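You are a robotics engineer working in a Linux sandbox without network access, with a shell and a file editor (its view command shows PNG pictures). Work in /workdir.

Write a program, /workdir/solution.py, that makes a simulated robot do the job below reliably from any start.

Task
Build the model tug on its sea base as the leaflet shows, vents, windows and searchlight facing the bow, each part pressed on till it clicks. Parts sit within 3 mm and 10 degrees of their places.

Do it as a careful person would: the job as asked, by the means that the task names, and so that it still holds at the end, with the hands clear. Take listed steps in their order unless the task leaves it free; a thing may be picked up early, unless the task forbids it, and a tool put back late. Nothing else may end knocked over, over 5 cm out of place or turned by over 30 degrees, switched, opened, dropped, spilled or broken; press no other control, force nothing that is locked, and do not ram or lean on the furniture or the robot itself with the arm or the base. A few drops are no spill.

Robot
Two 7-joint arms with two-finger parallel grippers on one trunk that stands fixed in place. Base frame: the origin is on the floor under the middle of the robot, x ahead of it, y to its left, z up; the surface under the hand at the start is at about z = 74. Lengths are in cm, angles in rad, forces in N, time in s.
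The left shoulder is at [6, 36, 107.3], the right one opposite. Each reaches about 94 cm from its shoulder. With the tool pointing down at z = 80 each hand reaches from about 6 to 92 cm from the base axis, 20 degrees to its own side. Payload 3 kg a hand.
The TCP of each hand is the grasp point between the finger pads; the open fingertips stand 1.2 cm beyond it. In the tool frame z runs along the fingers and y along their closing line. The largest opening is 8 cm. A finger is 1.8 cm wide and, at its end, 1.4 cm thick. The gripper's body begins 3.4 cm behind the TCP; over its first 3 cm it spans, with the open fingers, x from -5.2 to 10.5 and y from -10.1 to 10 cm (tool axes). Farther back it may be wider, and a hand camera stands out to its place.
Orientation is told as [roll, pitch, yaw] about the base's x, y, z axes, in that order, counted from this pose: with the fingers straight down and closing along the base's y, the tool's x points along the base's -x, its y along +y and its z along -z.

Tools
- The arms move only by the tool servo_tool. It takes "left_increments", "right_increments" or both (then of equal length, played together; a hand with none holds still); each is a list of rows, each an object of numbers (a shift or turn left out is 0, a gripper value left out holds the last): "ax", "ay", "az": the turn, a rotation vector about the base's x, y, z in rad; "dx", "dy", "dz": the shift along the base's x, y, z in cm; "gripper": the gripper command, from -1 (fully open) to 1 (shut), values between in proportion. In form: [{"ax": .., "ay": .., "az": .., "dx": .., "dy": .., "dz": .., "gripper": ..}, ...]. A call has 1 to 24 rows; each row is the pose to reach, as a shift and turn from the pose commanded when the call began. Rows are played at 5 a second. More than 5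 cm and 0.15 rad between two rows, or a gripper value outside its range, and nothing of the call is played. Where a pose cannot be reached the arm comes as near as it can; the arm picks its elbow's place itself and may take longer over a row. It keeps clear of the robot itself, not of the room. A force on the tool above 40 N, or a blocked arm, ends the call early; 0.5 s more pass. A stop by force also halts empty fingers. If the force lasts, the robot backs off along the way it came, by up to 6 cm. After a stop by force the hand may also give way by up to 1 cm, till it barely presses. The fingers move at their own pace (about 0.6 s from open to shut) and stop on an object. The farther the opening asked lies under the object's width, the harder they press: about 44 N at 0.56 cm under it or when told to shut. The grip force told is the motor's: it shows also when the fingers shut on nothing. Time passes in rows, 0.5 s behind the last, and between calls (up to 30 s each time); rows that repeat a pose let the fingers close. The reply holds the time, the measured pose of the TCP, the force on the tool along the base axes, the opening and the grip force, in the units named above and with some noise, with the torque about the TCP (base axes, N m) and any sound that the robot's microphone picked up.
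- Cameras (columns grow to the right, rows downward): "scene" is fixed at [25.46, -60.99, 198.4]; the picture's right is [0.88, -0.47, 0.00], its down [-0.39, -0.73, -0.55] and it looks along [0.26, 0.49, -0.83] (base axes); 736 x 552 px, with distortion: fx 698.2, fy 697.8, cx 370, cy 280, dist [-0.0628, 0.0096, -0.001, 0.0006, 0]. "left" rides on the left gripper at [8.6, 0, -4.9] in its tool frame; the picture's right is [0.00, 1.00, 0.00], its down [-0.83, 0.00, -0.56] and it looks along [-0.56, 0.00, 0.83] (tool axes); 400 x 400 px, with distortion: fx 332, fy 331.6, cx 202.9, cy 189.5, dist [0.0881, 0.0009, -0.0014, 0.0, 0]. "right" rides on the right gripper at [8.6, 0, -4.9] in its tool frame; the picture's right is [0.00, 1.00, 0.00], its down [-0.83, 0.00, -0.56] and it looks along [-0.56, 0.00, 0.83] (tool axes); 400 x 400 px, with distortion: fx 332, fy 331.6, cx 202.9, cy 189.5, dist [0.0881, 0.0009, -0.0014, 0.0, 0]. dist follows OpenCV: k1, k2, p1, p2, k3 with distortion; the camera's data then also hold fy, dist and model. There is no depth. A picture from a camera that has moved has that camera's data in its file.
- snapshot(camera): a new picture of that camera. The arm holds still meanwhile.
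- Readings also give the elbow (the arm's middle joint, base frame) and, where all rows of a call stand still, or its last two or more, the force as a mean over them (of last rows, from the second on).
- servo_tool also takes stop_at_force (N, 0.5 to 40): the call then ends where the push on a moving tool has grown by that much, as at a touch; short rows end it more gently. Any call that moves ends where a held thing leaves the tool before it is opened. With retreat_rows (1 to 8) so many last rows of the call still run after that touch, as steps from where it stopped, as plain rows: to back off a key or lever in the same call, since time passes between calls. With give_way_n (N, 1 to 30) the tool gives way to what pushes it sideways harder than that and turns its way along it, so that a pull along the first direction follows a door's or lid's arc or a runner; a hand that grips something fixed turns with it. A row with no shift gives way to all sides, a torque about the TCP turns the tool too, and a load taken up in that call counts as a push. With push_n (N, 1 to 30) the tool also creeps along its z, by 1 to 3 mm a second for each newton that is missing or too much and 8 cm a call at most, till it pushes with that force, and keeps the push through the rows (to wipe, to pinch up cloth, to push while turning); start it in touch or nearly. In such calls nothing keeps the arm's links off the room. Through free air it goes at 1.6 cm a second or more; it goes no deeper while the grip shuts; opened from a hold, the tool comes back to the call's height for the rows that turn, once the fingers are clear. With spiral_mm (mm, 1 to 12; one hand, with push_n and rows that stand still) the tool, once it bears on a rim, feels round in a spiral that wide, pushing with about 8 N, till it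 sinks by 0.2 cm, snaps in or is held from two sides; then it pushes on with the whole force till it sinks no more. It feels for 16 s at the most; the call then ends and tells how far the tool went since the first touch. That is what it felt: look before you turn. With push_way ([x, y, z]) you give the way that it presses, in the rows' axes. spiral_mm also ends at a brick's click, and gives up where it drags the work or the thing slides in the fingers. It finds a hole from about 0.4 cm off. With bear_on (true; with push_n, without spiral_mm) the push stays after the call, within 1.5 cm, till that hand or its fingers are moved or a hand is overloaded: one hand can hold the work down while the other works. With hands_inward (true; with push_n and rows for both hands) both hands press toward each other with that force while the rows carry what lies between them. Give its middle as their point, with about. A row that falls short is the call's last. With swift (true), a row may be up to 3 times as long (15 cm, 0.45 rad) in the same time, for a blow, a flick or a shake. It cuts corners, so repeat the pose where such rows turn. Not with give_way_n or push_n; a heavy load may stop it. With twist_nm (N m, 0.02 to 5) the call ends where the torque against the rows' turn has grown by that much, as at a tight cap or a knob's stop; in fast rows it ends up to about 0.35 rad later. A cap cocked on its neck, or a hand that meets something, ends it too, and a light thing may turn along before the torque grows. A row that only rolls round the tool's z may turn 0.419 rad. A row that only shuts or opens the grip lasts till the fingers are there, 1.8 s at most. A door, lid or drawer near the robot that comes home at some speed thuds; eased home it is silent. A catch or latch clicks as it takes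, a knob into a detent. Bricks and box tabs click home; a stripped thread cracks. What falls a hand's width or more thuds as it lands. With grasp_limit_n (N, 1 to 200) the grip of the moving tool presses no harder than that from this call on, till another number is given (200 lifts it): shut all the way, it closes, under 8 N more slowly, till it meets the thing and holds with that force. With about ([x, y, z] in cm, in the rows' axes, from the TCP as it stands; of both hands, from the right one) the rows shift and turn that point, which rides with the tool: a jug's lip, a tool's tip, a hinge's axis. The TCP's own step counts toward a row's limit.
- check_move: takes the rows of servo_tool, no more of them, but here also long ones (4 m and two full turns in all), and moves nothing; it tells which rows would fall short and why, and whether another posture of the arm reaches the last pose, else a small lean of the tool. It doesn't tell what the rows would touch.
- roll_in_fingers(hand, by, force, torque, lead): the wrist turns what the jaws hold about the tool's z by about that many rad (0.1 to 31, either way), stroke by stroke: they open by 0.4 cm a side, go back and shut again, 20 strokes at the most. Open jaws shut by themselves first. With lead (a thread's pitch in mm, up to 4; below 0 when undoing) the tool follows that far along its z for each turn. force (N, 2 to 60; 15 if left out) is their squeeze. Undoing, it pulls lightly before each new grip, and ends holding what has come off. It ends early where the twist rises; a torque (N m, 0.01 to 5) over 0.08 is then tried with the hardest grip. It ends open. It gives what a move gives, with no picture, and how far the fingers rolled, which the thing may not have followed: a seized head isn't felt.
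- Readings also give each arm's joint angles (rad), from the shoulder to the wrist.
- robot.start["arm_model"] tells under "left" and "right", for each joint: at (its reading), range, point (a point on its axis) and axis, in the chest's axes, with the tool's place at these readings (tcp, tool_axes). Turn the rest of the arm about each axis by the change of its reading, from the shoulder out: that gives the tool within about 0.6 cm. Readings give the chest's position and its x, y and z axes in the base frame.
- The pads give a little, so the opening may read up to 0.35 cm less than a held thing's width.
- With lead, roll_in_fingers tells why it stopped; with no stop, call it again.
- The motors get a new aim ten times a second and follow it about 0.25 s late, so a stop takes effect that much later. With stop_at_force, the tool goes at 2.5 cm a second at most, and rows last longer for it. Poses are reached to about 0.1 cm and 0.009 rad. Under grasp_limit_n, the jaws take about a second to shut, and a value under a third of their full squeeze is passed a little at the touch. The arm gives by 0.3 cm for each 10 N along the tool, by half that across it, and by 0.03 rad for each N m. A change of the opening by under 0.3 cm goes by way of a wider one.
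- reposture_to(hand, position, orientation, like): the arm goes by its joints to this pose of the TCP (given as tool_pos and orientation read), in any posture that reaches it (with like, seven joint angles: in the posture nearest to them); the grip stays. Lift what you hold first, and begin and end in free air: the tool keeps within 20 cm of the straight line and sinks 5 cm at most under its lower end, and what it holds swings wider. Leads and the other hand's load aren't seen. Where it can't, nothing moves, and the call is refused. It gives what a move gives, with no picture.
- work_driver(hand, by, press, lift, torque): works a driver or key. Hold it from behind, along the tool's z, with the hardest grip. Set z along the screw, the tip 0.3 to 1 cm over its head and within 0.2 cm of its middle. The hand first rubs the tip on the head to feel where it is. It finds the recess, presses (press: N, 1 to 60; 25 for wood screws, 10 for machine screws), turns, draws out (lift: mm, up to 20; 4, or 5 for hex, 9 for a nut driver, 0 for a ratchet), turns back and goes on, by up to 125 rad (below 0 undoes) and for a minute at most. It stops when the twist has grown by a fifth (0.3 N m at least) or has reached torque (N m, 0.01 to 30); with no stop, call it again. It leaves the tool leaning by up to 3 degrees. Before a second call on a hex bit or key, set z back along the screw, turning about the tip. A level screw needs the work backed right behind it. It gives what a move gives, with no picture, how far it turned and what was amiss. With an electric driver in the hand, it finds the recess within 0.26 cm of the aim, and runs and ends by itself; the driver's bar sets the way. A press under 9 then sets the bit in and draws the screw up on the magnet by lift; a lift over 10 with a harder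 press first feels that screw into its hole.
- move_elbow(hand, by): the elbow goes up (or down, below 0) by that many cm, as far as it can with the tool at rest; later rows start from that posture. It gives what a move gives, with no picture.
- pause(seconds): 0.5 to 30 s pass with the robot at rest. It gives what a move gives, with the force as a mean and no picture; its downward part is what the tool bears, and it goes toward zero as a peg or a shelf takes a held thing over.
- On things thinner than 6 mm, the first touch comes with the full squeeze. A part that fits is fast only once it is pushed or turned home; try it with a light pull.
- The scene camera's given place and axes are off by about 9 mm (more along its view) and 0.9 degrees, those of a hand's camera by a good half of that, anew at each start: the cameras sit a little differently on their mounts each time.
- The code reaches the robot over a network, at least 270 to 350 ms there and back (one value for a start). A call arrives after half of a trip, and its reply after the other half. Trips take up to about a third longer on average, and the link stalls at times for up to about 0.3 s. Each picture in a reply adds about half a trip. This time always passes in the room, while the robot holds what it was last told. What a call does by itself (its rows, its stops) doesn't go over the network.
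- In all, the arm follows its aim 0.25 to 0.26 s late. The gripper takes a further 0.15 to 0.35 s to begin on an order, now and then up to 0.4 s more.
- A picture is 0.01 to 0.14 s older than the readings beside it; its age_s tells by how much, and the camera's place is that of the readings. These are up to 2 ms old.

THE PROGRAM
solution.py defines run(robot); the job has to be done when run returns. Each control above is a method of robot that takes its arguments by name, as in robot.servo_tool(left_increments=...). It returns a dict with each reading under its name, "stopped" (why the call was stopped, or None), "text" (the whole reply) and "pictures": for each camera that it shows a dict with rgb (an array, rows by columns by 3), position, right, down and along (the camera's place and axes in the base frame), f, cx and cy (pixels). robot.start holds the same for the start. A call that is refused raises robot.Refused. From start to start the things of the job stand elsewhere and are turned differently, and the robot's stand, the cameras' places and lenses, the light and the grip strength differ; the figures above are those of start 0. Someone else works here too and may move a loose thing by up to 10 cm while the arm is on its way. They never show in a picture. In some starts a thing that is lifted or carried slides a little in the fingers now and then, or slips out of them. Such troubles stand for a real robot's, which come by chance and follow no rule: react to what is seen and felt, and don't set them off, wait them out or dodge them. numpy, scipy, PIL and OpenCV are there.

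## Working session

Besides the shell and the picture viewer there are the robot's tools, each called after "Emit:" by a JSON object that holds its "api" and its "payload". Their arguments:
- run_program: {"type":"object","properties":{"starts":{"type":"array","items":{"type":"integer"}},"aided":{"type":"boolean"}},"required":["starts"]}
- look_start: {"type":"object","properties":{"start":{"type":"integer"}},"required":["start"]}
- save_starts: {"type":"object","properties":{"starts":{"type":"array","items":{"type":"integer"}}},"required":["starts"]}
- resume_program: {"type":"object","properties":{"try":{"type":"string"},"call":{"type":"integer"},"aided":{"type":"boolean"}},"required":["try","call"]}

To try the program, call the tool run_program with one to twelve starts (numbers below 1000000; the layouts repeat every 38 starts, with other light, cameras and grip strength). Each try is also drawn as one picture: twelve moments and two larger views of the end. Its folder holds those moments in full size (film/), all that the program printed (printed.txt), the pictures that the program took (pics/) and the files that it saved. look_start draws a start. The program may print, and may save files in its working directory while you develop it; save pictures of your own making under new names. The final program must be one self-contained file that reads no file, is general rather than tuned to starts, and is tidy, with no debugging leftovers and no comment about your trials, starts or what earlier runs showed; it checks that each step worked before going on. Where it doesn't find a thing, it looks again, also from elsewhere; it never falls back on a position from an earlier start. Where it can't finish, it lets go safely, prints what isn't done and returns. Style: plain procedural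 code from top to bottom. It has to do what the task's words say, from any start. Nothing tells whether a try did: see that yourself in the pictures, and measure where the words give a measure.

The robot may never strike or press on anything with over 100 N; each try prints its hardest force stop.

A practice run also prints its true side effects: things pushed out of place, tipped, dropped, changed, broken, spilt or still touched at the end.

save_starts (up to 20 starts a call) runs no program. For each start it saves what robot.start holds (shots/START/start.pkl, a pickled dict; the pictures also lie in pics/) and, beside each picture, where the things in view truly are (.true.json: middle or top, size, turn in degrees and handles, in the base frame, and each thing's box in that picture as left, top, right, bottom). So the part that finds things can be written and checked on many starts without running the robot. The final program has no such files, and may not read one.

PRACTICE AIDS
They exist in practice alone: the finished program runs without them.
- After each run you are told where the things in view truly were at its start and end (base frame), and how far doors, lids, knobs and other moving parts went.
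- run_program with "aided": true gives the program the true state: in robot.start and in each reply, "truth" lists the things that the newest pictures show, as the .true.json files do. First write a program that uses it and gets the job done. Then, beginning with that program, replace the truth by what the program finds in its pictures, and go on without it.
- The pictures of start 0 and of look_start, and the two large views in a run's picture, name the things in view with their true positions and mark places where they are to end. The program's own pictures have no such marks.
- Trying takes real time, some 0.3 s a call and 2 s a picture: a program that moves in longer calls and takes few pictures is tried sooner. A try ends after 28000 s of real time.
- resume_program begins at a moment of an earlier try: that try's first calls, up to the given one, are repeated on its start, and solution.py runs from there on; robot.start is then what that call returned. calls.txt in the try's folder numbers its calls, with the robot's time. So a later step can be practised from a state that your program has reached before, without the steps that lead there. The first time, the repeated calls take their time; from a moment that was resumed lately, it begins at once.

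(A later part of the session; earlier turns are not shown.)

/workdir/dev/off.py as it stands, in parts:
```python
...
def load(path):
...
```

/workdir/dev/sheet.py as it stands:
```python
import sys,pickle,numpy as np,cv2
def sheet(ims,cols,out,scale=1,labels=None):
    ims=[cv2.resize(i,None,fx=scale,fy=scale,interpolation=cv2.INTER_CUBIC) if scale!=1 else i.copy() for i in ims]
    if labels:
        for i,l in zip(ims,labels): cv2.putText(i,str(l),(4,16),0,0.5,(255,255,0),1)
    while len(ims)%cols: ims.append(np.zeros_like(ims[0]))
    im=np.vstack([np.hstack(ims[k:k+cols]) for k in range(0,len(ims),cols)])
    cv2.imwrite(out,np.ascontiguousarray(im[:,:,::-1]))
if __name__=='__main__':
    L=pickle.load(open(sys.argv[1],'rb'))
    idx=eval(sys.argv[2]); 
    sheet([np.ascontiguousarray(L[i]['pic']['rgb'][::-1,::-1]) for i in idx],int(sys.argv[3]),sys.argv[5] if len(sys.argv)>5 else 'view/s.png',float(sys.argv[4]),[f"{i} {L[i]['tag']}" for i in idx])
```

```bash
cd /workdir; cat dev/tail.py dev/off.py dev/tr.sh; cat dev/t13.py; cat dev/xh.py; ls runs | tail -20; df -h . | tail -1
```

```text
# ================================================================ development only
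import pickle as _pk, time as _time, traceback as _tb, sys as _sys
np.set_printoptions(precision=2, suppress=True, linewidth=200)
_LOG, _TXT, _DEPTH, _TRUTH, _N = [], [], [0], {}, [0]
_KIND = {'model sea base': 'base', 'model hull': 'hull', 'deckhouse': 'deckhouse', 'wheelhouse': 'wheelhouse', 'wheelhouse roof': 'roof', 'cowl vent': 'vent', 'model smokestack': 'smokestack', 'lifeboat': 'lifeboat', 'model winch': 'winch', 'model mast': 'mast', 'model buoy': 'buoy'}
def _say(*a): _TXT.append(f"{_N[0]:3d} {_T[0]:5.0f} " + " " * _DEPTH[0] + " ".join(str(x) for x in a))
_T = [0.0]
def _p(pose): return "None" if pose is None else f"{pose[:3, 3]} y{np.degrees(yaw_of(pose)):.1f} t{np.degrees(tilt_of(pose)):.1f}"
def _tool(h, pose): c = coordinates(h, pose); return f"{c[:3]} y{np.degrees(c[3]):.0f} l{np.degrees(c[4:6]).round(0)}"
def _true(kind, pose):
    ts = [t for t in _TRUTH.get("now") or [] if _KIND.get(t["name"]) == kind]
    if not ts or pose is None: return ""
    m = carry(pose, MODELS[kind]["middle"]); t = min(ts, key=lambda t: np.linalg.norm(m - t["centre"])); n = SYMMETRY.get(kind, 1)
    return f"| err {m - t['centre']} y{np.degrees(wrap(n * (yaw_of(pose) - np.radians(t['yaw']))) / n):.1f} tilt {t['tilt']}"
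class _Robot:
    def __init__(s, r): s.r = r; s.start = r.start; s.Refused = r.Refused
    def __getattr__(s, name):
        def call(**kw):
            _N[0] += 1
            out = getattr(s.r, name)(**kw)
            _T[0] = out.get("time_s", _T[0])
            if name == "snapshot":
                _TRUTH["now"] = out.get("truth")
                if "heard" in out["text"]: _say("  > snapshot", out["text"][:200])
            if name != "snapshot":
                extra = [l[:150] for l in out["text"].split("\n") if not l.startswith(("left", "right", "time", "chest", "stops so"))]
                h = "left" if "left_increments" in kw or kw.get("hand") == "left" else "right"
                opts = {k: v for k, v in kw.items() if "increments" not in k and k not in ("push_way", "give_way_n", "like", "position", "orientation")}
                if extra or out.get("stopped") or "push_n" in kw or name == "reposture_to":
                    _say("  >", name[:5], h[0], opts, out.get(h + "_tool_pos"), "F", out.get(h + "_wrist_force"), "w", out.get(h + "_gripper_width"), out.get("stopped") or "", extra)
            return out
        return call
def _state():
    return dict(base=job.get("base"), leaflet=job.get("leaflet"), built=len(STEPS) - len(job["loose"]), parts=list(job["built"]),
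                loose=[{k: v for k, v in p.items() if k != "views"} for p in job["loose"]])
_take = take_view
def take_view(hand):
    v = _take(hand); f = _sys._getframe(2); tag = []
    while f and len(tag) < 3:
        if f.f_code.co_name not in ("look", "wrapped", "look_from", "<listcomp>"): tag.append(f.f_code.co_name)
        f = f.f_back
    _LOG.append(dict(v, tag=" ".join(tag[:1]), call=_N[0], truth=_TRUTH.get("now"), state=_state(), q=rig["reading"][hand + "_joint angles"])); v["n"] = len(_LOG) - 1
    return v
def _wrap(name, before=None, after=None):
    if name not in globals(): return
    fn = globals()[name]
    def wrapped(*a, **k):
        if before: _say(name, before(*a, **k))
        _DEPTH[0] += 1
        try: out = fn(*a, **k)
        finally: _DEPTH[0] -= 1
        if after:
            text = after(out, *a, **k)
            if text is not None: _say(name, "->", text)
        return out
    globals()[name] = wrapped
_SH = [0, 0]
_wrap("fit_pose", after=lambda o, *a, **k: _SH.__setitem__(0, round(o[1], 2)))
_wrap("settle", after=lambda o, *a, **k: _SH.__setitem__(1, round(o[0], 2)))
_wrap("search", after=lambda o, kind, *a, **k: f"{kind} " + " ".join(f"{c:.2f}{p[:2, 3].round(0)}" for c, p in o[:4]))
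_wrap("calibrate", after=lambda o, v: f"{_p(o)} {[(rig['trim'][h][:3, 3], turn_vector(rig['trim'][h]) * 100) for h in HANDS]}")
_wrap("find_leaflet", after=lambda o, *a: _p(o))
_wrap("fit_part", before=lambda kind, *a: f"=========== {kind}", after=lambda o, *a: o)
_wrap("seek", before=lambda part: part["kind"], after=lambda o, part: _p(part["pose"]))
_wrap("grasp", before=lambda part, o, *a: f"{_p(part['pose'])} {o['hand']} cost {o['cost']:.1f} w{o['width']:.2f} {_tool(o['hand'], part['pose'] @ o['grip'])}", after=lambda r, part, o, *a: None if r else f"False w{opening(o['hand'])}")
_wrap("plan_drag", after=lambda o, *a: _p(o))
_wrap("calibrate_closely", after=lambda o, v: f"{_SH[0]} {_p(job['base'])} {_true('base', job['base'])} {[(rig['trim'][h][:3, 3], turn_vector(rig['trim'][h]) * 100) for h in HANDS]}")
_wrap("touch", after=lambda o, kind, *a: f"{kind} {o if o is None else round(o, 2)} open {open_joints()}")
_wrap("find_boat", after=lambda o, *a: f"{o} {_SH[0]} {_p(job['base'])}")
_wrap("line_up", after=lambda o, h, part: None if o and part["kind"] not in LONG else f"{o} share {_SH[0]}")
_wrap("plan_rest", after=lambda o, *a: _p(o))
_wrap("recheck", after=lambda o, part, v: f"{o} #{v['n']} share {_SH[0]} cert {_SH[1]} {_p(part['pose'])} {_true(part['kind'], part['pose'])}")
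_wrap("refit_held", after=lambda o, part, v, *a: f"{o} #{v['n']} share {_SH[0]} w{opening(v['hand'])} {part['held'][:3, 3]} {_true(part['kind'], v['tool'] @ part['held'])}")
_wrap("refit_boat", after=lambda o, vs, *a: f"{o} #{[v['n'] for v in vs]} share {_SH[0]} {_p(job['base'])} {_true('base', job['base'])}")
_wrap("socket_yaw", after=lambda o, part, v, pose: f"#{v['n']} {o if o is None else np.degrees(o).round(1)}")
_wrap("travel", after=lambda o, h, g, *a, **k: None if o else f"FAILED {h} {_tool(h, g)} at {_tool(h, tool_pose(h))}")
_wrap("move", after=lambda o, h, *g, **k: None if o else f"short {h} {_tool(h, g[-1])} at {_tool(h, tool_pose(h))} q {np.array(rig['reading'][h + '_joint angles'])}")
_wrap("press_on", before=lambda h, part, place: "to " + _tool(h, job["base"] @ place @ inverse(part["held"])), after=lambda o, *a: o)
_wrap("put_down", after=lambda o, *a: o)
for _name in globals().get("_EXTRA", ()): _wrap(_name, after=lambda o, *a, **k: o)
_run = run
def run(robot):
    try: _run(_Robot(robot))
    except Exception: _say(_tb.format_exc()); print("CRASH")
    finally:
        open("trace.txt", "w").write("\n".join(_TXT) + "\n")
        _pk.dump(dict(log=_LOG, start={k: v for k, v in robot.start.items()}, mount=rig["mount"], trim=rig["trim"], others=job.get("others"), bare=job.get("bare")), open("log.pkl", "wb"))
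        print("heard", rig["heard"].count("snap"), "snap", rig["heard"].count("pop"), "pop")
import pickle,sys,glob,time,os
import numpy as np
np.set_printoptions(precision=3,suppress=True,linewidth=170)
sys.path.insert(0,'/workdir/dev')
from sheet import sheet
for f in sorted(glob.glob('/workdir/src/*.py')): exec(compile(open(f).read(),f,'exec'))
KIND={'model sea base':'base','model hull':'hull','deckhouse':'deckhouse','wheelhouse':'wheelhouse','wheelhouse roof':'roof','cowl vent':'vent','model smokestack':'smokestack','lifeboat':'lifeboat','model winch':'winch','model mast':'mast','model buoy':'buoy'}
def load(path):
    D=pickle.load(open(path,'rb'))
    rig.update(start=D['start'],mount=D['mount'],trim=D.get('trim') or {h:np.eye(4) for h in HANDS},reading=dict(D['start']),heard=[],table={},pose={})
    T={}
    for v in D['log']:
        for t in v.get('truth') or []:
            if t['name'] in KIND and not any(k==KIND[t['name']] and np.hypot(*(p[:2,3]-t['centre'][:2]))<1 for k,p in T.values()):
                T[len(T)]=(KIND[t['name']],upright(*t['centre'][:2],74,np.radians(t['yaw'])))
    return D['log'],list(T.values())
def flip(im): return np.ascontiguousarray(im[::-1,::-1])
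def overlay(v,scene,w=None,at=None,sc=2,others=()):
    im=cv2.resize(np.clip(v['rgb']*1.2,0,255).astype(np.uint8),None,fx=sc,fy=sc,interpolation=cv2.INTER_CUBIC)
    for m,p in scene:
        px=visible_edges(m,p,v,others,2)[1]
        for u in ((px+0.5)*sc-0.5).round().astype(int): im[u[1],u[0]]=(0,255,0)
    if w:
        c=(project(v,at)*sc).clip(w*sc,(400-w)*sc).astype(int); im=im[c[1]-w*sc:c[1]+w*sc,c[0]-w*sc:c[0]+w*sc]
    return flip(im)

def restore(path,n):
    """Sets job/rig to the state at view n of a log."""
    D=pickle.load(open(path,'rb')); st=D['log'][n]['state']
    job.update(base=st['base'],leaflet=st['leaflet'],loose=[dict(p,views=[],failed=p.get('failed',[])) for p in st['loose']],others=D['others'],bare=D['bare'],hand=D['log'][n]['hand'])
    set_built(st.get('parts',[]))
#!/bin/bash
# tr.sh RUN FROM_PATTERN COUNT : compact trace
awk -v p="$2" 'index($0,p){f=1} f' runs/$1/trace.txt | sed -e 's/  */ /g' -e "s/'push_n': //; s/ 0* *\]/]/g; s/\[ /[/g; s/the commanded pose is now the measured one//g; s/stopped in row [0-9]* ([a-z]* hand): //g; s/refit_//; s/ -> / /; s/ \[\]$//" | cut -c1-${4:-150} | head -${3:-30}
exec(open('/workdir/dev/off.py').read())
def T_(h,p): c=coordinates(h,p); return f"{h[0]} y{np.degrees(c[3]):.0f} l{np.degrees(c[4:6]).round(0)}"
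for s in sys.argv[1:]:
    path=f'runs/010_start{s}/log.pkl'; log,T=load(path); restore(path,19)
    for name,kind,seat in STEPS:
        part=[p for p in job['loose'] if p['kind']==kind][0]; t=time.time()
        if part['pose'] is None: print(name,'unknown'); continue
        plan=best_grip(part,part['pose'],grips_for(kind),obstacles(part),seat)
        out=f"{s} {name:14s} "+(f"{plan['cost']:.1f} {T_(plan['hand'],part['pose']@plan['grip'])}" if plan else 'None')
        if kind in LONG and (plan is None or plan['cost']>9):
            pg=best_grip(part,part['pose'],grips_for(kind,PEG_GRIPS),obstacles(part)); g=pg and plan_drag(part,pg,obstacles(part))
            out+=f" drag {pg and (round(pg['cost'],1),pg['width'],T_(pg['hand'],part['pose']@pg['grip']))} {part['pose'][:2,3]} -> {None if g is None else g[:2,3]}"
        place=upright(*seat,0); set_built([*job['built'],(kind,place)]); job['loose']=[p for p in job['loose'] if p is not part]
        pt=plan_touch(kind,place); print(out,'| touch',pt and T_(*pt[:2]),f"{time.time()-t:.1f}s")
    print('final',[(k[:4],(lambda pt:pt and (T_(*pt[:2]),pt[2]))(plan_touch(k,p))) for k,p in job['built']])
import numpy as np
def mk(robot,h):
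    def go(tag,n=3,g=None,ramp=False,**kw):
        row={k:kw.pop(k) for k in list(kw) if k in('dx','dy','dz','ax','ay','az')}
        rows=[{k:v*(min(1,(i+1)/(n-2)) if ramp else 1) for k,v in row.items()} for i in range(n)]
        if g is not None: rows=[dict(r,gripper=g) for r in rows]
        if 'push_n' in kw: kw['push_way']=[0,0,-1]
        try: r=robot.servo_tool(**{h+'_increments':rows},**kw)
        except robot.Refused as e: print(tag,'refused',e); return None,''
        hd=[l for l in r['text'].split('\n') if l.startswith('heard')]
        print(tag,r[h+'_tool_pos'],np.round(np.degrees(r[h+'_orientation']),1),'F',r[h+'_wrist_force'],'T',r[h+'_torque'],r[h+'_gripper_width'],hd or '',(r['stopped'] or '')[:60])
        return r,' '.join(hd)
    return go
def heights(robot,h='left'):
    r=robot.snapshot(camera=h); print('   Z',[(t['name'][-9:],t['centre'][2],t['tilt']) for t in r['truth'] if any(k in t['name'] for k in('wheel','hull','deckh'))])
def brief(robot,h):
    def go(tag,n=3,g=None,ramp=False,quiet=False,**kw):
        row={k:kw.pop(k) for k in list(kw) if k in('dx','dy','dz','ax','ay','az')}
        rows=[{k:v*(min(1,(i+1)/(n-2)) if ramp else 1) for k,v in row.items()} for i in range(n)]
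        if g is not None: rows=[dict(r,gripper=g) for r in rows]
        if 'push_n' in kw: kw['push_way']=[0,0,-1]
        r=robot.servo_tool(**{h+'_increments':rows},**kw)
        hd=' '.join(l[6:] for l in r['text'].split('\n') if l.startswith('heard'))
        line=f"{tag} z{r[h+'_tool_pos'][2]} F{r[h+'_wrist_force']} T{r[h+'_torque']}".replace(', ',' ')
        if hd and quiet and go.last: print('  prev',go.last)
        if hd or not quiet: print(line,hd); go.last=None
        else: go.last=line
        return r,hd
    go.last=None
    return go
def goto(robot,h,go,p,g=None):
    r=robot.servo_tool(**{h+'_increments':[{}]*2})
    d=np.array(p)-r[h+'_tool_pos']; n=int(np.linalg.norm(d)/2)+3
    return go('goto',n,g=g,ramp=True,quiet=True,dx=float(d[0]),dy=float(d[1]),dz=float(d[2]))
def tools(robot,h):
    go=brief(robot,h)
    def press(top,tag='down',step=0.1):
        for k in range(40):
            r,hd=go(tag,4,dz=-step,quiet=True)
            if r[h+'_wrist_force'][2]>top or 'pop' in hd: break
        print('top',go.last)
    def touch(tag,x,y,z,top=3):
        goto(robot,h,go,(x,y,90),g=1); goto(robot,h,go,(x,y,z+1.2+0.35)); press(top,tag); goto(robot,h,go,(x,y,90))
    return go,press,touch
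010_start3
010_start5
011_start11
012_start11
013_start11
014_start11
015_start11
016_start11
017_start11
018_start11
019_start0
019_start1
019_start13
019_start16
019_start2
019_start3
019_start4
019_start5
019_start6
019_start7
/dev/vda        252G  2.9G   79G   4% /
```

View /workdir/start0/pics/000_scene.png

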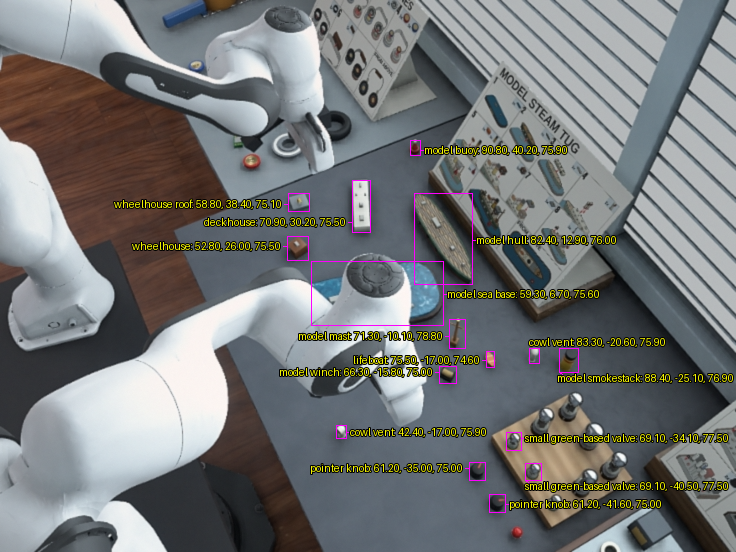

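```bash
cd /workdir; ls runs/019_start7 runs/019_start7/film | head -40; dev/tr.sh 019_start1 "== hull" 75 170
```

```text
runs/019_start7:
calls.txt
film
film.png
log.pkl
pics
printed.txt
solution.py
trace.txt

runs/019_start7/film:
00_0s.png
01_27s.png
02_48s.png
03_74s.png
04_121s.png
05_157s.png
06_190s.png
07_238s.png
08_284s.png
09_356s.png
10_419s.png
11_521s.png
 58 162 fit_part =========== hull
 61 172 boat True #[24] share 0.86 [49.16 -11.61 74.] y-89.1 t0.0 | err [-0.08 0. 0.05] y-0.1 tilt 0
 61 172 grasp [77.09 -5.67 74.] y-93.1 t0.0 right cost 3.7 w5.50 [76.95 -8.17 76.68] y85 l[10. -16.]
 65 179 recheck True #25 share 0.56 cert 0.43 [77. -5.75 74.] y-93.7 t0.0 | err [0. -0.15 -0.05] y-0.7 tilt 0
 68 188 held False #26 share 0.21 w5.66 [-1.94 0.76 3.15] | err [-0.16 -0.14 -0.04] y-0.8 tilt 0
 69 191 press_on to [50.32 -14.1 79.22] y89 l[11. -15.]
 73 199 held False #27 share 0.34 w5.66 [-1.94 0.76 3.15] | err [-0.14 -0.18 0.06] y-0.9 tilt 1
 74 199 line_up True share 0.82
 77 206 > servo r {10} [50.44, -14.08, 80.09] F [-0.3, -2.0, 8.0] w 5.65
 78 211 > servo r {14, 'spiral_mm': 3} [50.25, -14.24, 79.22] F [4.0, 2.5, -2.3] w 5.65 it sank and bears again, or is held from two sides;  ['the right tool went since t
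 78 211 press_on True
 85 227 > servo r {10.0} [50.49, -12.34, 80.66] F [-0.6, -0.7, 10.7] w 0.0
 86 229 touch hull 0.06 open 0
 86 229 fit_part True
 86 229 fit_part =========== deckhouse
 91 242 boat True #[29] share 0.8 [49.18 -11.62 74.] y-89.2 t0.0 | err [-0.06 -0.01 0.05] y-0.2 tilt 0
 91 242 grasp [49.5 15.46 74.] y-42.1 t0.0 left cost 0.5 w3.55 [49.5 15.46 75.6] y-42 l[-0. -0.]
 94 248 recheck True #30 share 0.6 cert 0.88 [49.47 15.43 74.] y-42.0 t0.0 | err [0.07 -0.07 0.04] y0.0 tilt 0
 97 254 held True #31 share 0.69 w3.53 [0.01 -0. 1.8] | err [0.07 -0.05 -0.07] y0.5 tilt 0
 98 257 press_on to [50.38 -11.61 81.2] y-90 l[0. -0.]
102 264 held True #32 share 0.71 w3.53 [-0.04 -0.04 1.76] | err [0.02 -0.09 0.03] y-0.4 tilt 0
103 264 line_up True share 0.7
106 272 > servo l {6} [50.35, -11.61, 81.23] F [-0.6, -0.5, 2.7] w 3.53 ['heard: snap']
106 272 press_on True
113 285 > servo l {6.0} [50.39, -6.53, 82.88] F [0.7, 0.1, 5.4] w 2.12
114 287 touch deckhouse 0.08 open 0
114 287 fit_part True
114 287 fit_part =========== vent
114 287 grasp [71.93 -41.64 74.] y97.3 t0.0 right cost 5.6 w1.12 [71.93 -41.64 75.9] y-68 l[-20. -8.]
119 305 recheck True #34 share 0.66 cert 0.66 [71.89 -41.66 74.] y101.6 t0.0 | err [-0.01 -0.06 0.02] y2.6 tilt 0
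122 311 held True #35 share 0.78 w1.21 [0.56 0. 1.81] | err [-0. -0.22 0.04] y1.2 tilt 1
123 314 press_on to [51.45 -9.53 83.49] y106 l[21. 6.]
128 327 held True #36 share 0.66 w1.21 [0.63 0.02 1.78] | err [-0.1 -0.02 0.01] y1.7 tilt 1
128 327 boat True #[36] share 0.57 [49.17 -11.6 74.] y-89.1 t0.0 | err [-0.07 0.01 0.05] y-0.1 tilt 0
131 334 > servo r {4} [51.36, -9.36, 83.9] F [-0.3, -0.8, -0.5] w 1.21
133 338 > servo r {4} [51.54, -9.64, 84.2] F [-0.2, -0.5, 3.7] w 1.21
135 342 > servo r {4} [51.39, -9.18, 84.21] F [-0.7, 0.0, 3.1] w 1.21
137 346 > servo r {4} [51.43, -9.39, 83.89] F [-1.1, -0.5, -0.4] w 1.21
139 350 > servo r {4} [51.4, -9.5, 84.02] F [0.1, 2.7, 1.4] w 1.21
141 354 > servo r {4} [51.52, -9.88, 84.2] F [-0.7, -0.3, 5.0] w 1.21
143 357 > servo r {4} [51.29, -9.05, 84.22] F [-0.5, -0.6, 3.3] w 1.21
144 359 press_on False
144 359 press_on to [51.43 -9.44 83.49] y106 l[21. 6.]
148 365 held True #37 share 0.63 w1.21 [0.67 0.02 1.76] | err [-0.08 -0. -0.03] y1.2 tilt 2
148 365 boat True #[37] share 0.58 [49.16 -11.59 74.] y-89.1 t0.0 | err [-0.08 0.02 0.05] y-0.1 tilt 0
151 371 > servo r {4} [51.39, -9.39, 83.74] F [-0.2, -0.9, -0.3] w 1.21
153 375 > servo r {4} [51.61, -9.54, 84.21] F [-1.2, -0.5, 4.7] w 1.21
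155 379 > servo r {4} [51.35, -9.2, 84.22] F [1.1, 0.8, 5.0] w 1.21
157 383 > servo r {4} [51.66, -9.38, 84.23] F [0.0, -0.1, 4.0] w 1.21
159 387 > servo r {4} [51.19, -9.45, 84.21] F [-0.7, 0.3, 2.7] w 1.21
161 391 > servo r {4} [51.46, -9.7, 84.23] F [0.4, -0.4, 4.2] w 1.21
163 394 > servo r {4} [51.23, -9.03, 84.23] F [1.0, -0.8, 2.8] w 1.21
164 396 press_on False
164 396 plan_rest [70. -14.8 74.] y-30.0 t0.0
168 405 held True #38 share 0.68 w1.21 [0.67 0.01 1.75] | err [-0.15 0.01 0.04] y1.2 tilt 1
169 408 > servo r {'stop_at_force': 3} [70.0, -14.85, 75.92] F [-0.6, -0.7, 0.8] w 1.21 the force on the tool changed by as much as was asked; the commanded pose now lies
169 408 move short right [70.04 -14.8 75.57] y165 l[6. 21.] at [70. -14.85 75.92] y165 l[6. 22.] q [-0.34 1.36 1.01 1.21 -0.82 1.39 -2.27]
171 412 put_down True
171 412 grasp [70. -14.8 74.] y-30.0 t0.0 right cost 0.8 w1.12 [70. -14.8 75.9] y150 l[0. 0.]
174 416 recheck True #39 share 0.74 cert 0.6 [69.82 -14.85 74.] y-32.0 t0.0 | err [-0.08 -0.05 0.02] y0.0 tilt 0
177 423 held True #40 share 0.65 w1.17 [-0.03 0. 1.93] | err [-0.26 0.03 -0.03] y-1.0 tilt 1
178 425 press_on to [51.37 -9.37 83.53] y91 l[-0. -0.]
182 433 held True #41 share 0.79 w1.17 [0.06 -0.01 1.9] | err [-0.08 0.04 -0.02] y-0.2 tilt 1
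182 433 boat True #[41] share 0.69 [49.15 -11.57 74.] y-89.2 t0.0 | err [-0.09 0.04 0.05] y-0.2 tilt 0
185 440 > servo r {4} [51.37, -9.26, 83.79] F [1.1, 2.2, 1.2] w 1.17
187 444 > servo r {4} [51.33, -9.44, 84.17] F [0.1, -1.1, 4.0] w 1.17
189 448 > servo r {4} [51.3, -9.18, 83.75] F [0.0, -1.2, 0.0] w 1.17
189 448 press_on True
196 464 > servo r {4.0} [51.52, -9.34, 86.72] F [0.1, -0.6, 2.8] w 0.0 ['heard: snap']
197 466 touch vent 0.12 open 0
197 466 fit_part True
197 466 fit_part =========== vent
197 466 grasp [60.66 -23.25 74.] y60.7 t0.0 right cost 0.6 w1.12 [60.66 -23.25 75.9] y151 l[-0. 0.]
200 474 recheck True #42 share 0.61 cert 0.61 [60.65 -23.21 74.] y65.1 t0.0 | err [-0.05 -0.01 0.02] y-0.9 tilt 0
203 482 held False #43 share 0.44 w1.18 [0.07 0. 1.93] | err [-0.18 0.03 -0.01] y0.0 tilt 1
```

```bash
cd /workdir; grep -n "40 N\|above\|blocked" runs/019_start7/trace.txt | cut -c1-260 | head; echo; dev/tr.sh 019_start7 "== hull" 14 200; cat runs/019_start7/printed.txt | tail -5
```

```text
73:196   483       > servo r {} [70.65, 11.68, 80.94] F [-0.2, -0.2, 0.2] w 1.23 stopped in row 11 (right hand): the arm was blocked (forearm on something outside); the commanded pose is now the measured one ['the right forearm leant on something, up to 40 N',

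 57 161 fit_part =========== hull
 61 174 boat True #[24] share 0.96 [49.81 -0.62 74.] y170.6 t0.0 | err [0.02 0.02 0.05] y-0.4 tilt 0
 61 174 grasp [76.23 -6.25 74.] y-91.4 t0.0 right cost 2.2 w5.60 [76.23 -6.25 76.57] y89 l[-0. -15.]
 64 181 recheck True #25 share 0.64 cert 0.53 [76.21 -6.22 74.] y-91.3 t0.0 | err [0.01 -0.02 -0.05] y-0.3 tilt 0
 67 190 held True #26 share 0.65 w5.76 [0.25 0.62 2.41] | err [-0.14 -0.19 -0.02] y-0.3 tilt 0
 68 192 press_on to [49.84 -1.82 78.9] y-10 l[-15. 2.]
 72 202 held True #27 share 0.68 w5.76 [0.22 0.57 2.35] | err [-0.17 0.11 0.08] y0.3 tilt 1
 73 202 line_up True share 0.84
 76 209 > servo r {10} [49.84, -1.79, 79.88] F [1.8, -0.4, 8.0] w 5.74
 77 212 > servo r {14, 'spiral_mm': 3} [49.66, -1.69, 79.0] F [-0.1, -0.8, 2.7] w 5.73 it sank and bears again, or is held from two sides;  ['the right tool went since the first touch: [-0.17, 0.09, -
 77 212 press_on True
 84 226 > servo r {10.0} [48.84, -1.74, 80.65] F [-0.2, -1.7, 9.9] w 0.0
 85 228 touch hull 0.05 open 0
 85 228 fit_part True
Not done: starboard vent, lifeboat, smokestack, wheelhouse, roof, mast, winch, buoy
heard 4 snap 1 pop
```

View /workdir/runs/019_start7/film.png

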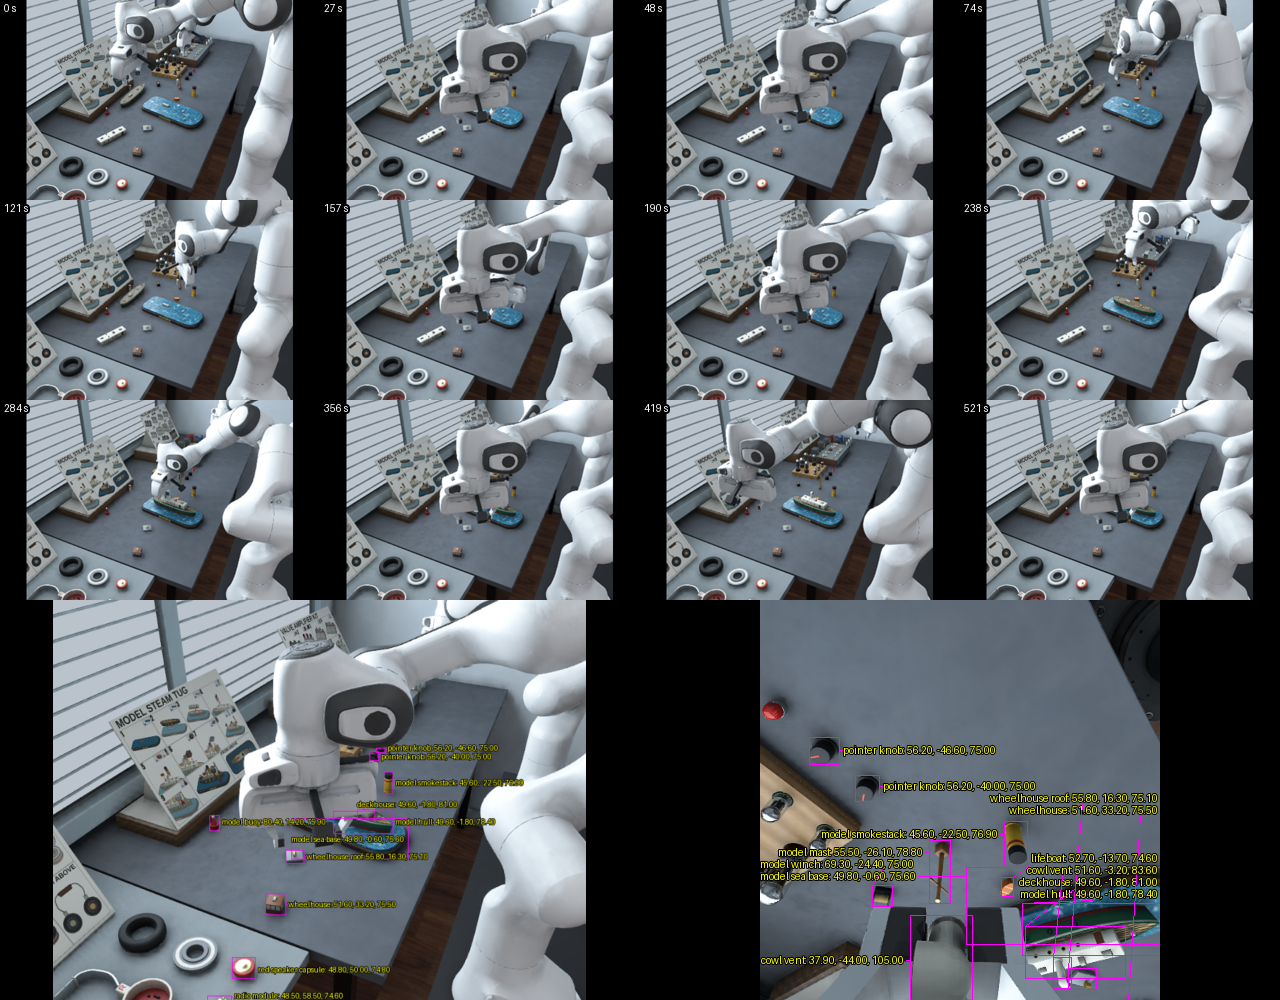

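```bash
cd /workdir; sed -n 62,82p runs/019_start7/trace.txt | cut -c1-330; cat dev/t18.py | head -30
```

```text
155   391  touch -> vent 0.09 open 0
155   391 fit_part -> True
155   391 fit_part =========== vent
155   391  seek vent
173   429     > repos l {'hand': 'left'} [38.04, 44.0, 105.01] F [-0.1, -0.1, 0.3] w 7.95  []
186   451   search -> vent 0.78[ 82. -12.] 0.17[92. 41.] 0.16[78. 39.] 0.08[49. 31.]
186   451  seek -> [ 82.1  -11.95  74.  ] y86.2 t0.0
186   451  grasp [ 82.1  -11.95  74.  ] y86.2 t0.0 right cost 12.9 w1.12 [ 82.1  -11.95  75.9 ] y176 l[ -3. -42.]
189   464   recheck -> True #52 share 0.66 cert 0.75 [ 81.99 -11.94  74.  ] y87.5 t0.0 | err [-0.11 -0.04  0.02] y0.5 tilt 0
192   471  refit_held -> True #53 share 0.5 w1.23 [-1.22  0.    1.42] | err [-0.08 -0.02 -0.15] y-0.5 tilt 1
193   474   plan_rest -> [70.  11.6 74. ] y120.0 t0.0
196   483       > servo r {} [70.65, 11.68, 80.94] F [-0.2, -0.2, 0.2] w 1.23 stopped in row 11 (right hand): the arm was blocked (forearm on something outside); the commanded pose is now the measured one ['the right forearm leant on something, up to 40 N', 'heard: pop', 'hardest press of base, trunk or arm so far: 37 N', 'stopp
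196   483    move -> short right [69.97 11.59 77.87] y210 l[ 21. -36.] at [70.65 11.68 80.94] y210 l[ 22. -37.] q [ 0.05  1.2   0.73  1.35 -1.82  0.4  -1.89]
196   483   travel -> FAILED right [69.97 11.59 77.87] y210 l[ 21. -36.] at [70.65 11.68 80.94] y210 l[ 22. -37.]
196   483  put_down -> False
196   483 fit_part -> False
197   486      > servo r {} [70.55, 11.7, 90.61] F [0.0, -0.2, -0.1] w 1.23  ['the right forearm leant on something, up to 5 N', 'hardest press of base, trunk or arm so far: 37 N']
198   491      > servo r {} [57.45, 1.39, 90.49] F [-0.8, 0.1, -0.9] w 1.23  ['hardest press of base, trunk or arm so far: 37 N']
199   495      > servo r {} [51.54, -3.3, 90.55] F [0.7, 0.4, -0.7] w 1.22  ['hardest press of base, trunk or arm so far: 37 N']
200   497      > servo r {} [51.56, -3.12, 88.63] F [0.0, -0.4, -0.3] w 1.22  ['hardest press of base, trunk or arm so far: 37 N']
201   499     > servo r {'stop_at_force': 3} [51.58, -3.18, 87.03] F [0.2, 0.1, 0.0] w 1.22  ['hardest press of base, trunk or arm so far: 37 N']
exec(open('/workdir/dev/off.py').read())
def fk(hand,q):
    A=rig['start']['arm_model'][hand]; T=np.eye(4); pts=[]
    for i in range(7):
        p,a=np.array(A['point'][i]),np.array(A['axis'][i]); pts.append(carry(T,p)+rig['start']['chest position'])
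        R=turn(a*(q[i]-A['at'][i])); T=T@pose_of(p-R@p,R)
    return np.array(pts),carry(T,A['tcp'])+rig['start']['chest position']
rows=[]
for path in sorted(glob.glob('runs/019_start[0167]/log.pkl'))+['runs/019_start2/log.pkl','runs/010_start11/log.pkl']:
    L,_=load(path)
    if '019_start7' in path: print(fk('right',[0.05,1.2,0.73,1.35,-1.82,0.4,-1.89]))
    for v in L:
        t=v['tool']; lean=np.degrees(np.arccos(-t[2,2]))
        if lean>18 and t[2,3]<90:
            P,tcp=fk(v['hand'],v['q']); w=t[:3,3]-WRIST_BACK*t[:3,2]
            way=unit(shoulder(v['hand'])-w); b=w+WRIST_OFFSET*unit(way-(way@t[:3,2])*t[:3,2])
            rows.append(f"{lean:.0f} {t[:3,3].round(0)} bend err {(P[5]-b).round(0)} z {P[5,2]:.0f} elbow {P[3].round(0)}".replace('. ',' ').replace('.]',']'))
print(len(rows)); print('\n'.join(sorted(set(rows))[::4]))
```

```bash
cd /workdir; grep -h -B3 "left the\|no longer\|slipped\|lost" runs/019_start{2,5,6}/trace.txt | grep "servo" | sed -e 's/  */ /g' | cut -c1-190 | head -20; python3 - <<'E'
import pickle,numpy as np
for s in (2,5,6):
    L=pickle.load(open(f'runs/019_start{s}/log.pkl','rb'))['log']; seen=set()
    for i,v in enumerate(L):
        for t in v['truth'] or []:
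            if t.get('tilt',0)>12 and t['centre'][2]<86 and v['tag'] not in('read_socket',):
                k=(t['name'],tuple(np.round(t['centre'][:2])))
                if k not in seen and abs(t['centre'][1])<50: seen.add(k); print(s,i,v['tag'],t['name'],t['centre'],t['tilt'],t['yaw'])
E
```

```text
 71 205 > servo l {} [76.27, 4.21, 84.97] F [-0.4, 0.1, -0.5] w 0.01 stopped in row 6 (left hand): the held thing left the tool; the commanded pose is now the measured one ['stopped in row 6
 88 248 > servo l {} [77.0, 7.14, 79.6] F [0.0, -0.2, -0.4] w 0.0 stopped in row 6 (left hand): the held thing left the tool; the commanded pose is now the measured one ['stopped in row 6 (l
336 811 > servo r {} [56.04, 8.05, 92.6] F [-0.2, -0.9, -0.6] w 0.03 stopped in row 10 (right hand): the held thing left the tool; the commanded pose is now the measured one ['heard: thud', 
1049 2411 > servo l {} [52.36, 7.42, 94.03] F [0.7, -1.1, 0.0] w 0.02 stopped in row 11 (left hand): the held thing left the tool; the commanded pose is now the measured one ['heard: thud', 
170 426 > servo l {} [66.51, 17.61, 89.16] F [-0.5, -0.2, -0.1] w 0.0 stopped in row 7 (left hand): the held thing left the tool; the commanded pose is now the measured one ['stopped in row 
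2 134 look_round model buoy [49.7, 8.7, 74.9] 106 -130.0
5 42 look_round lifeboat [65.5, 18.5, 74.7] 85 89.0
```

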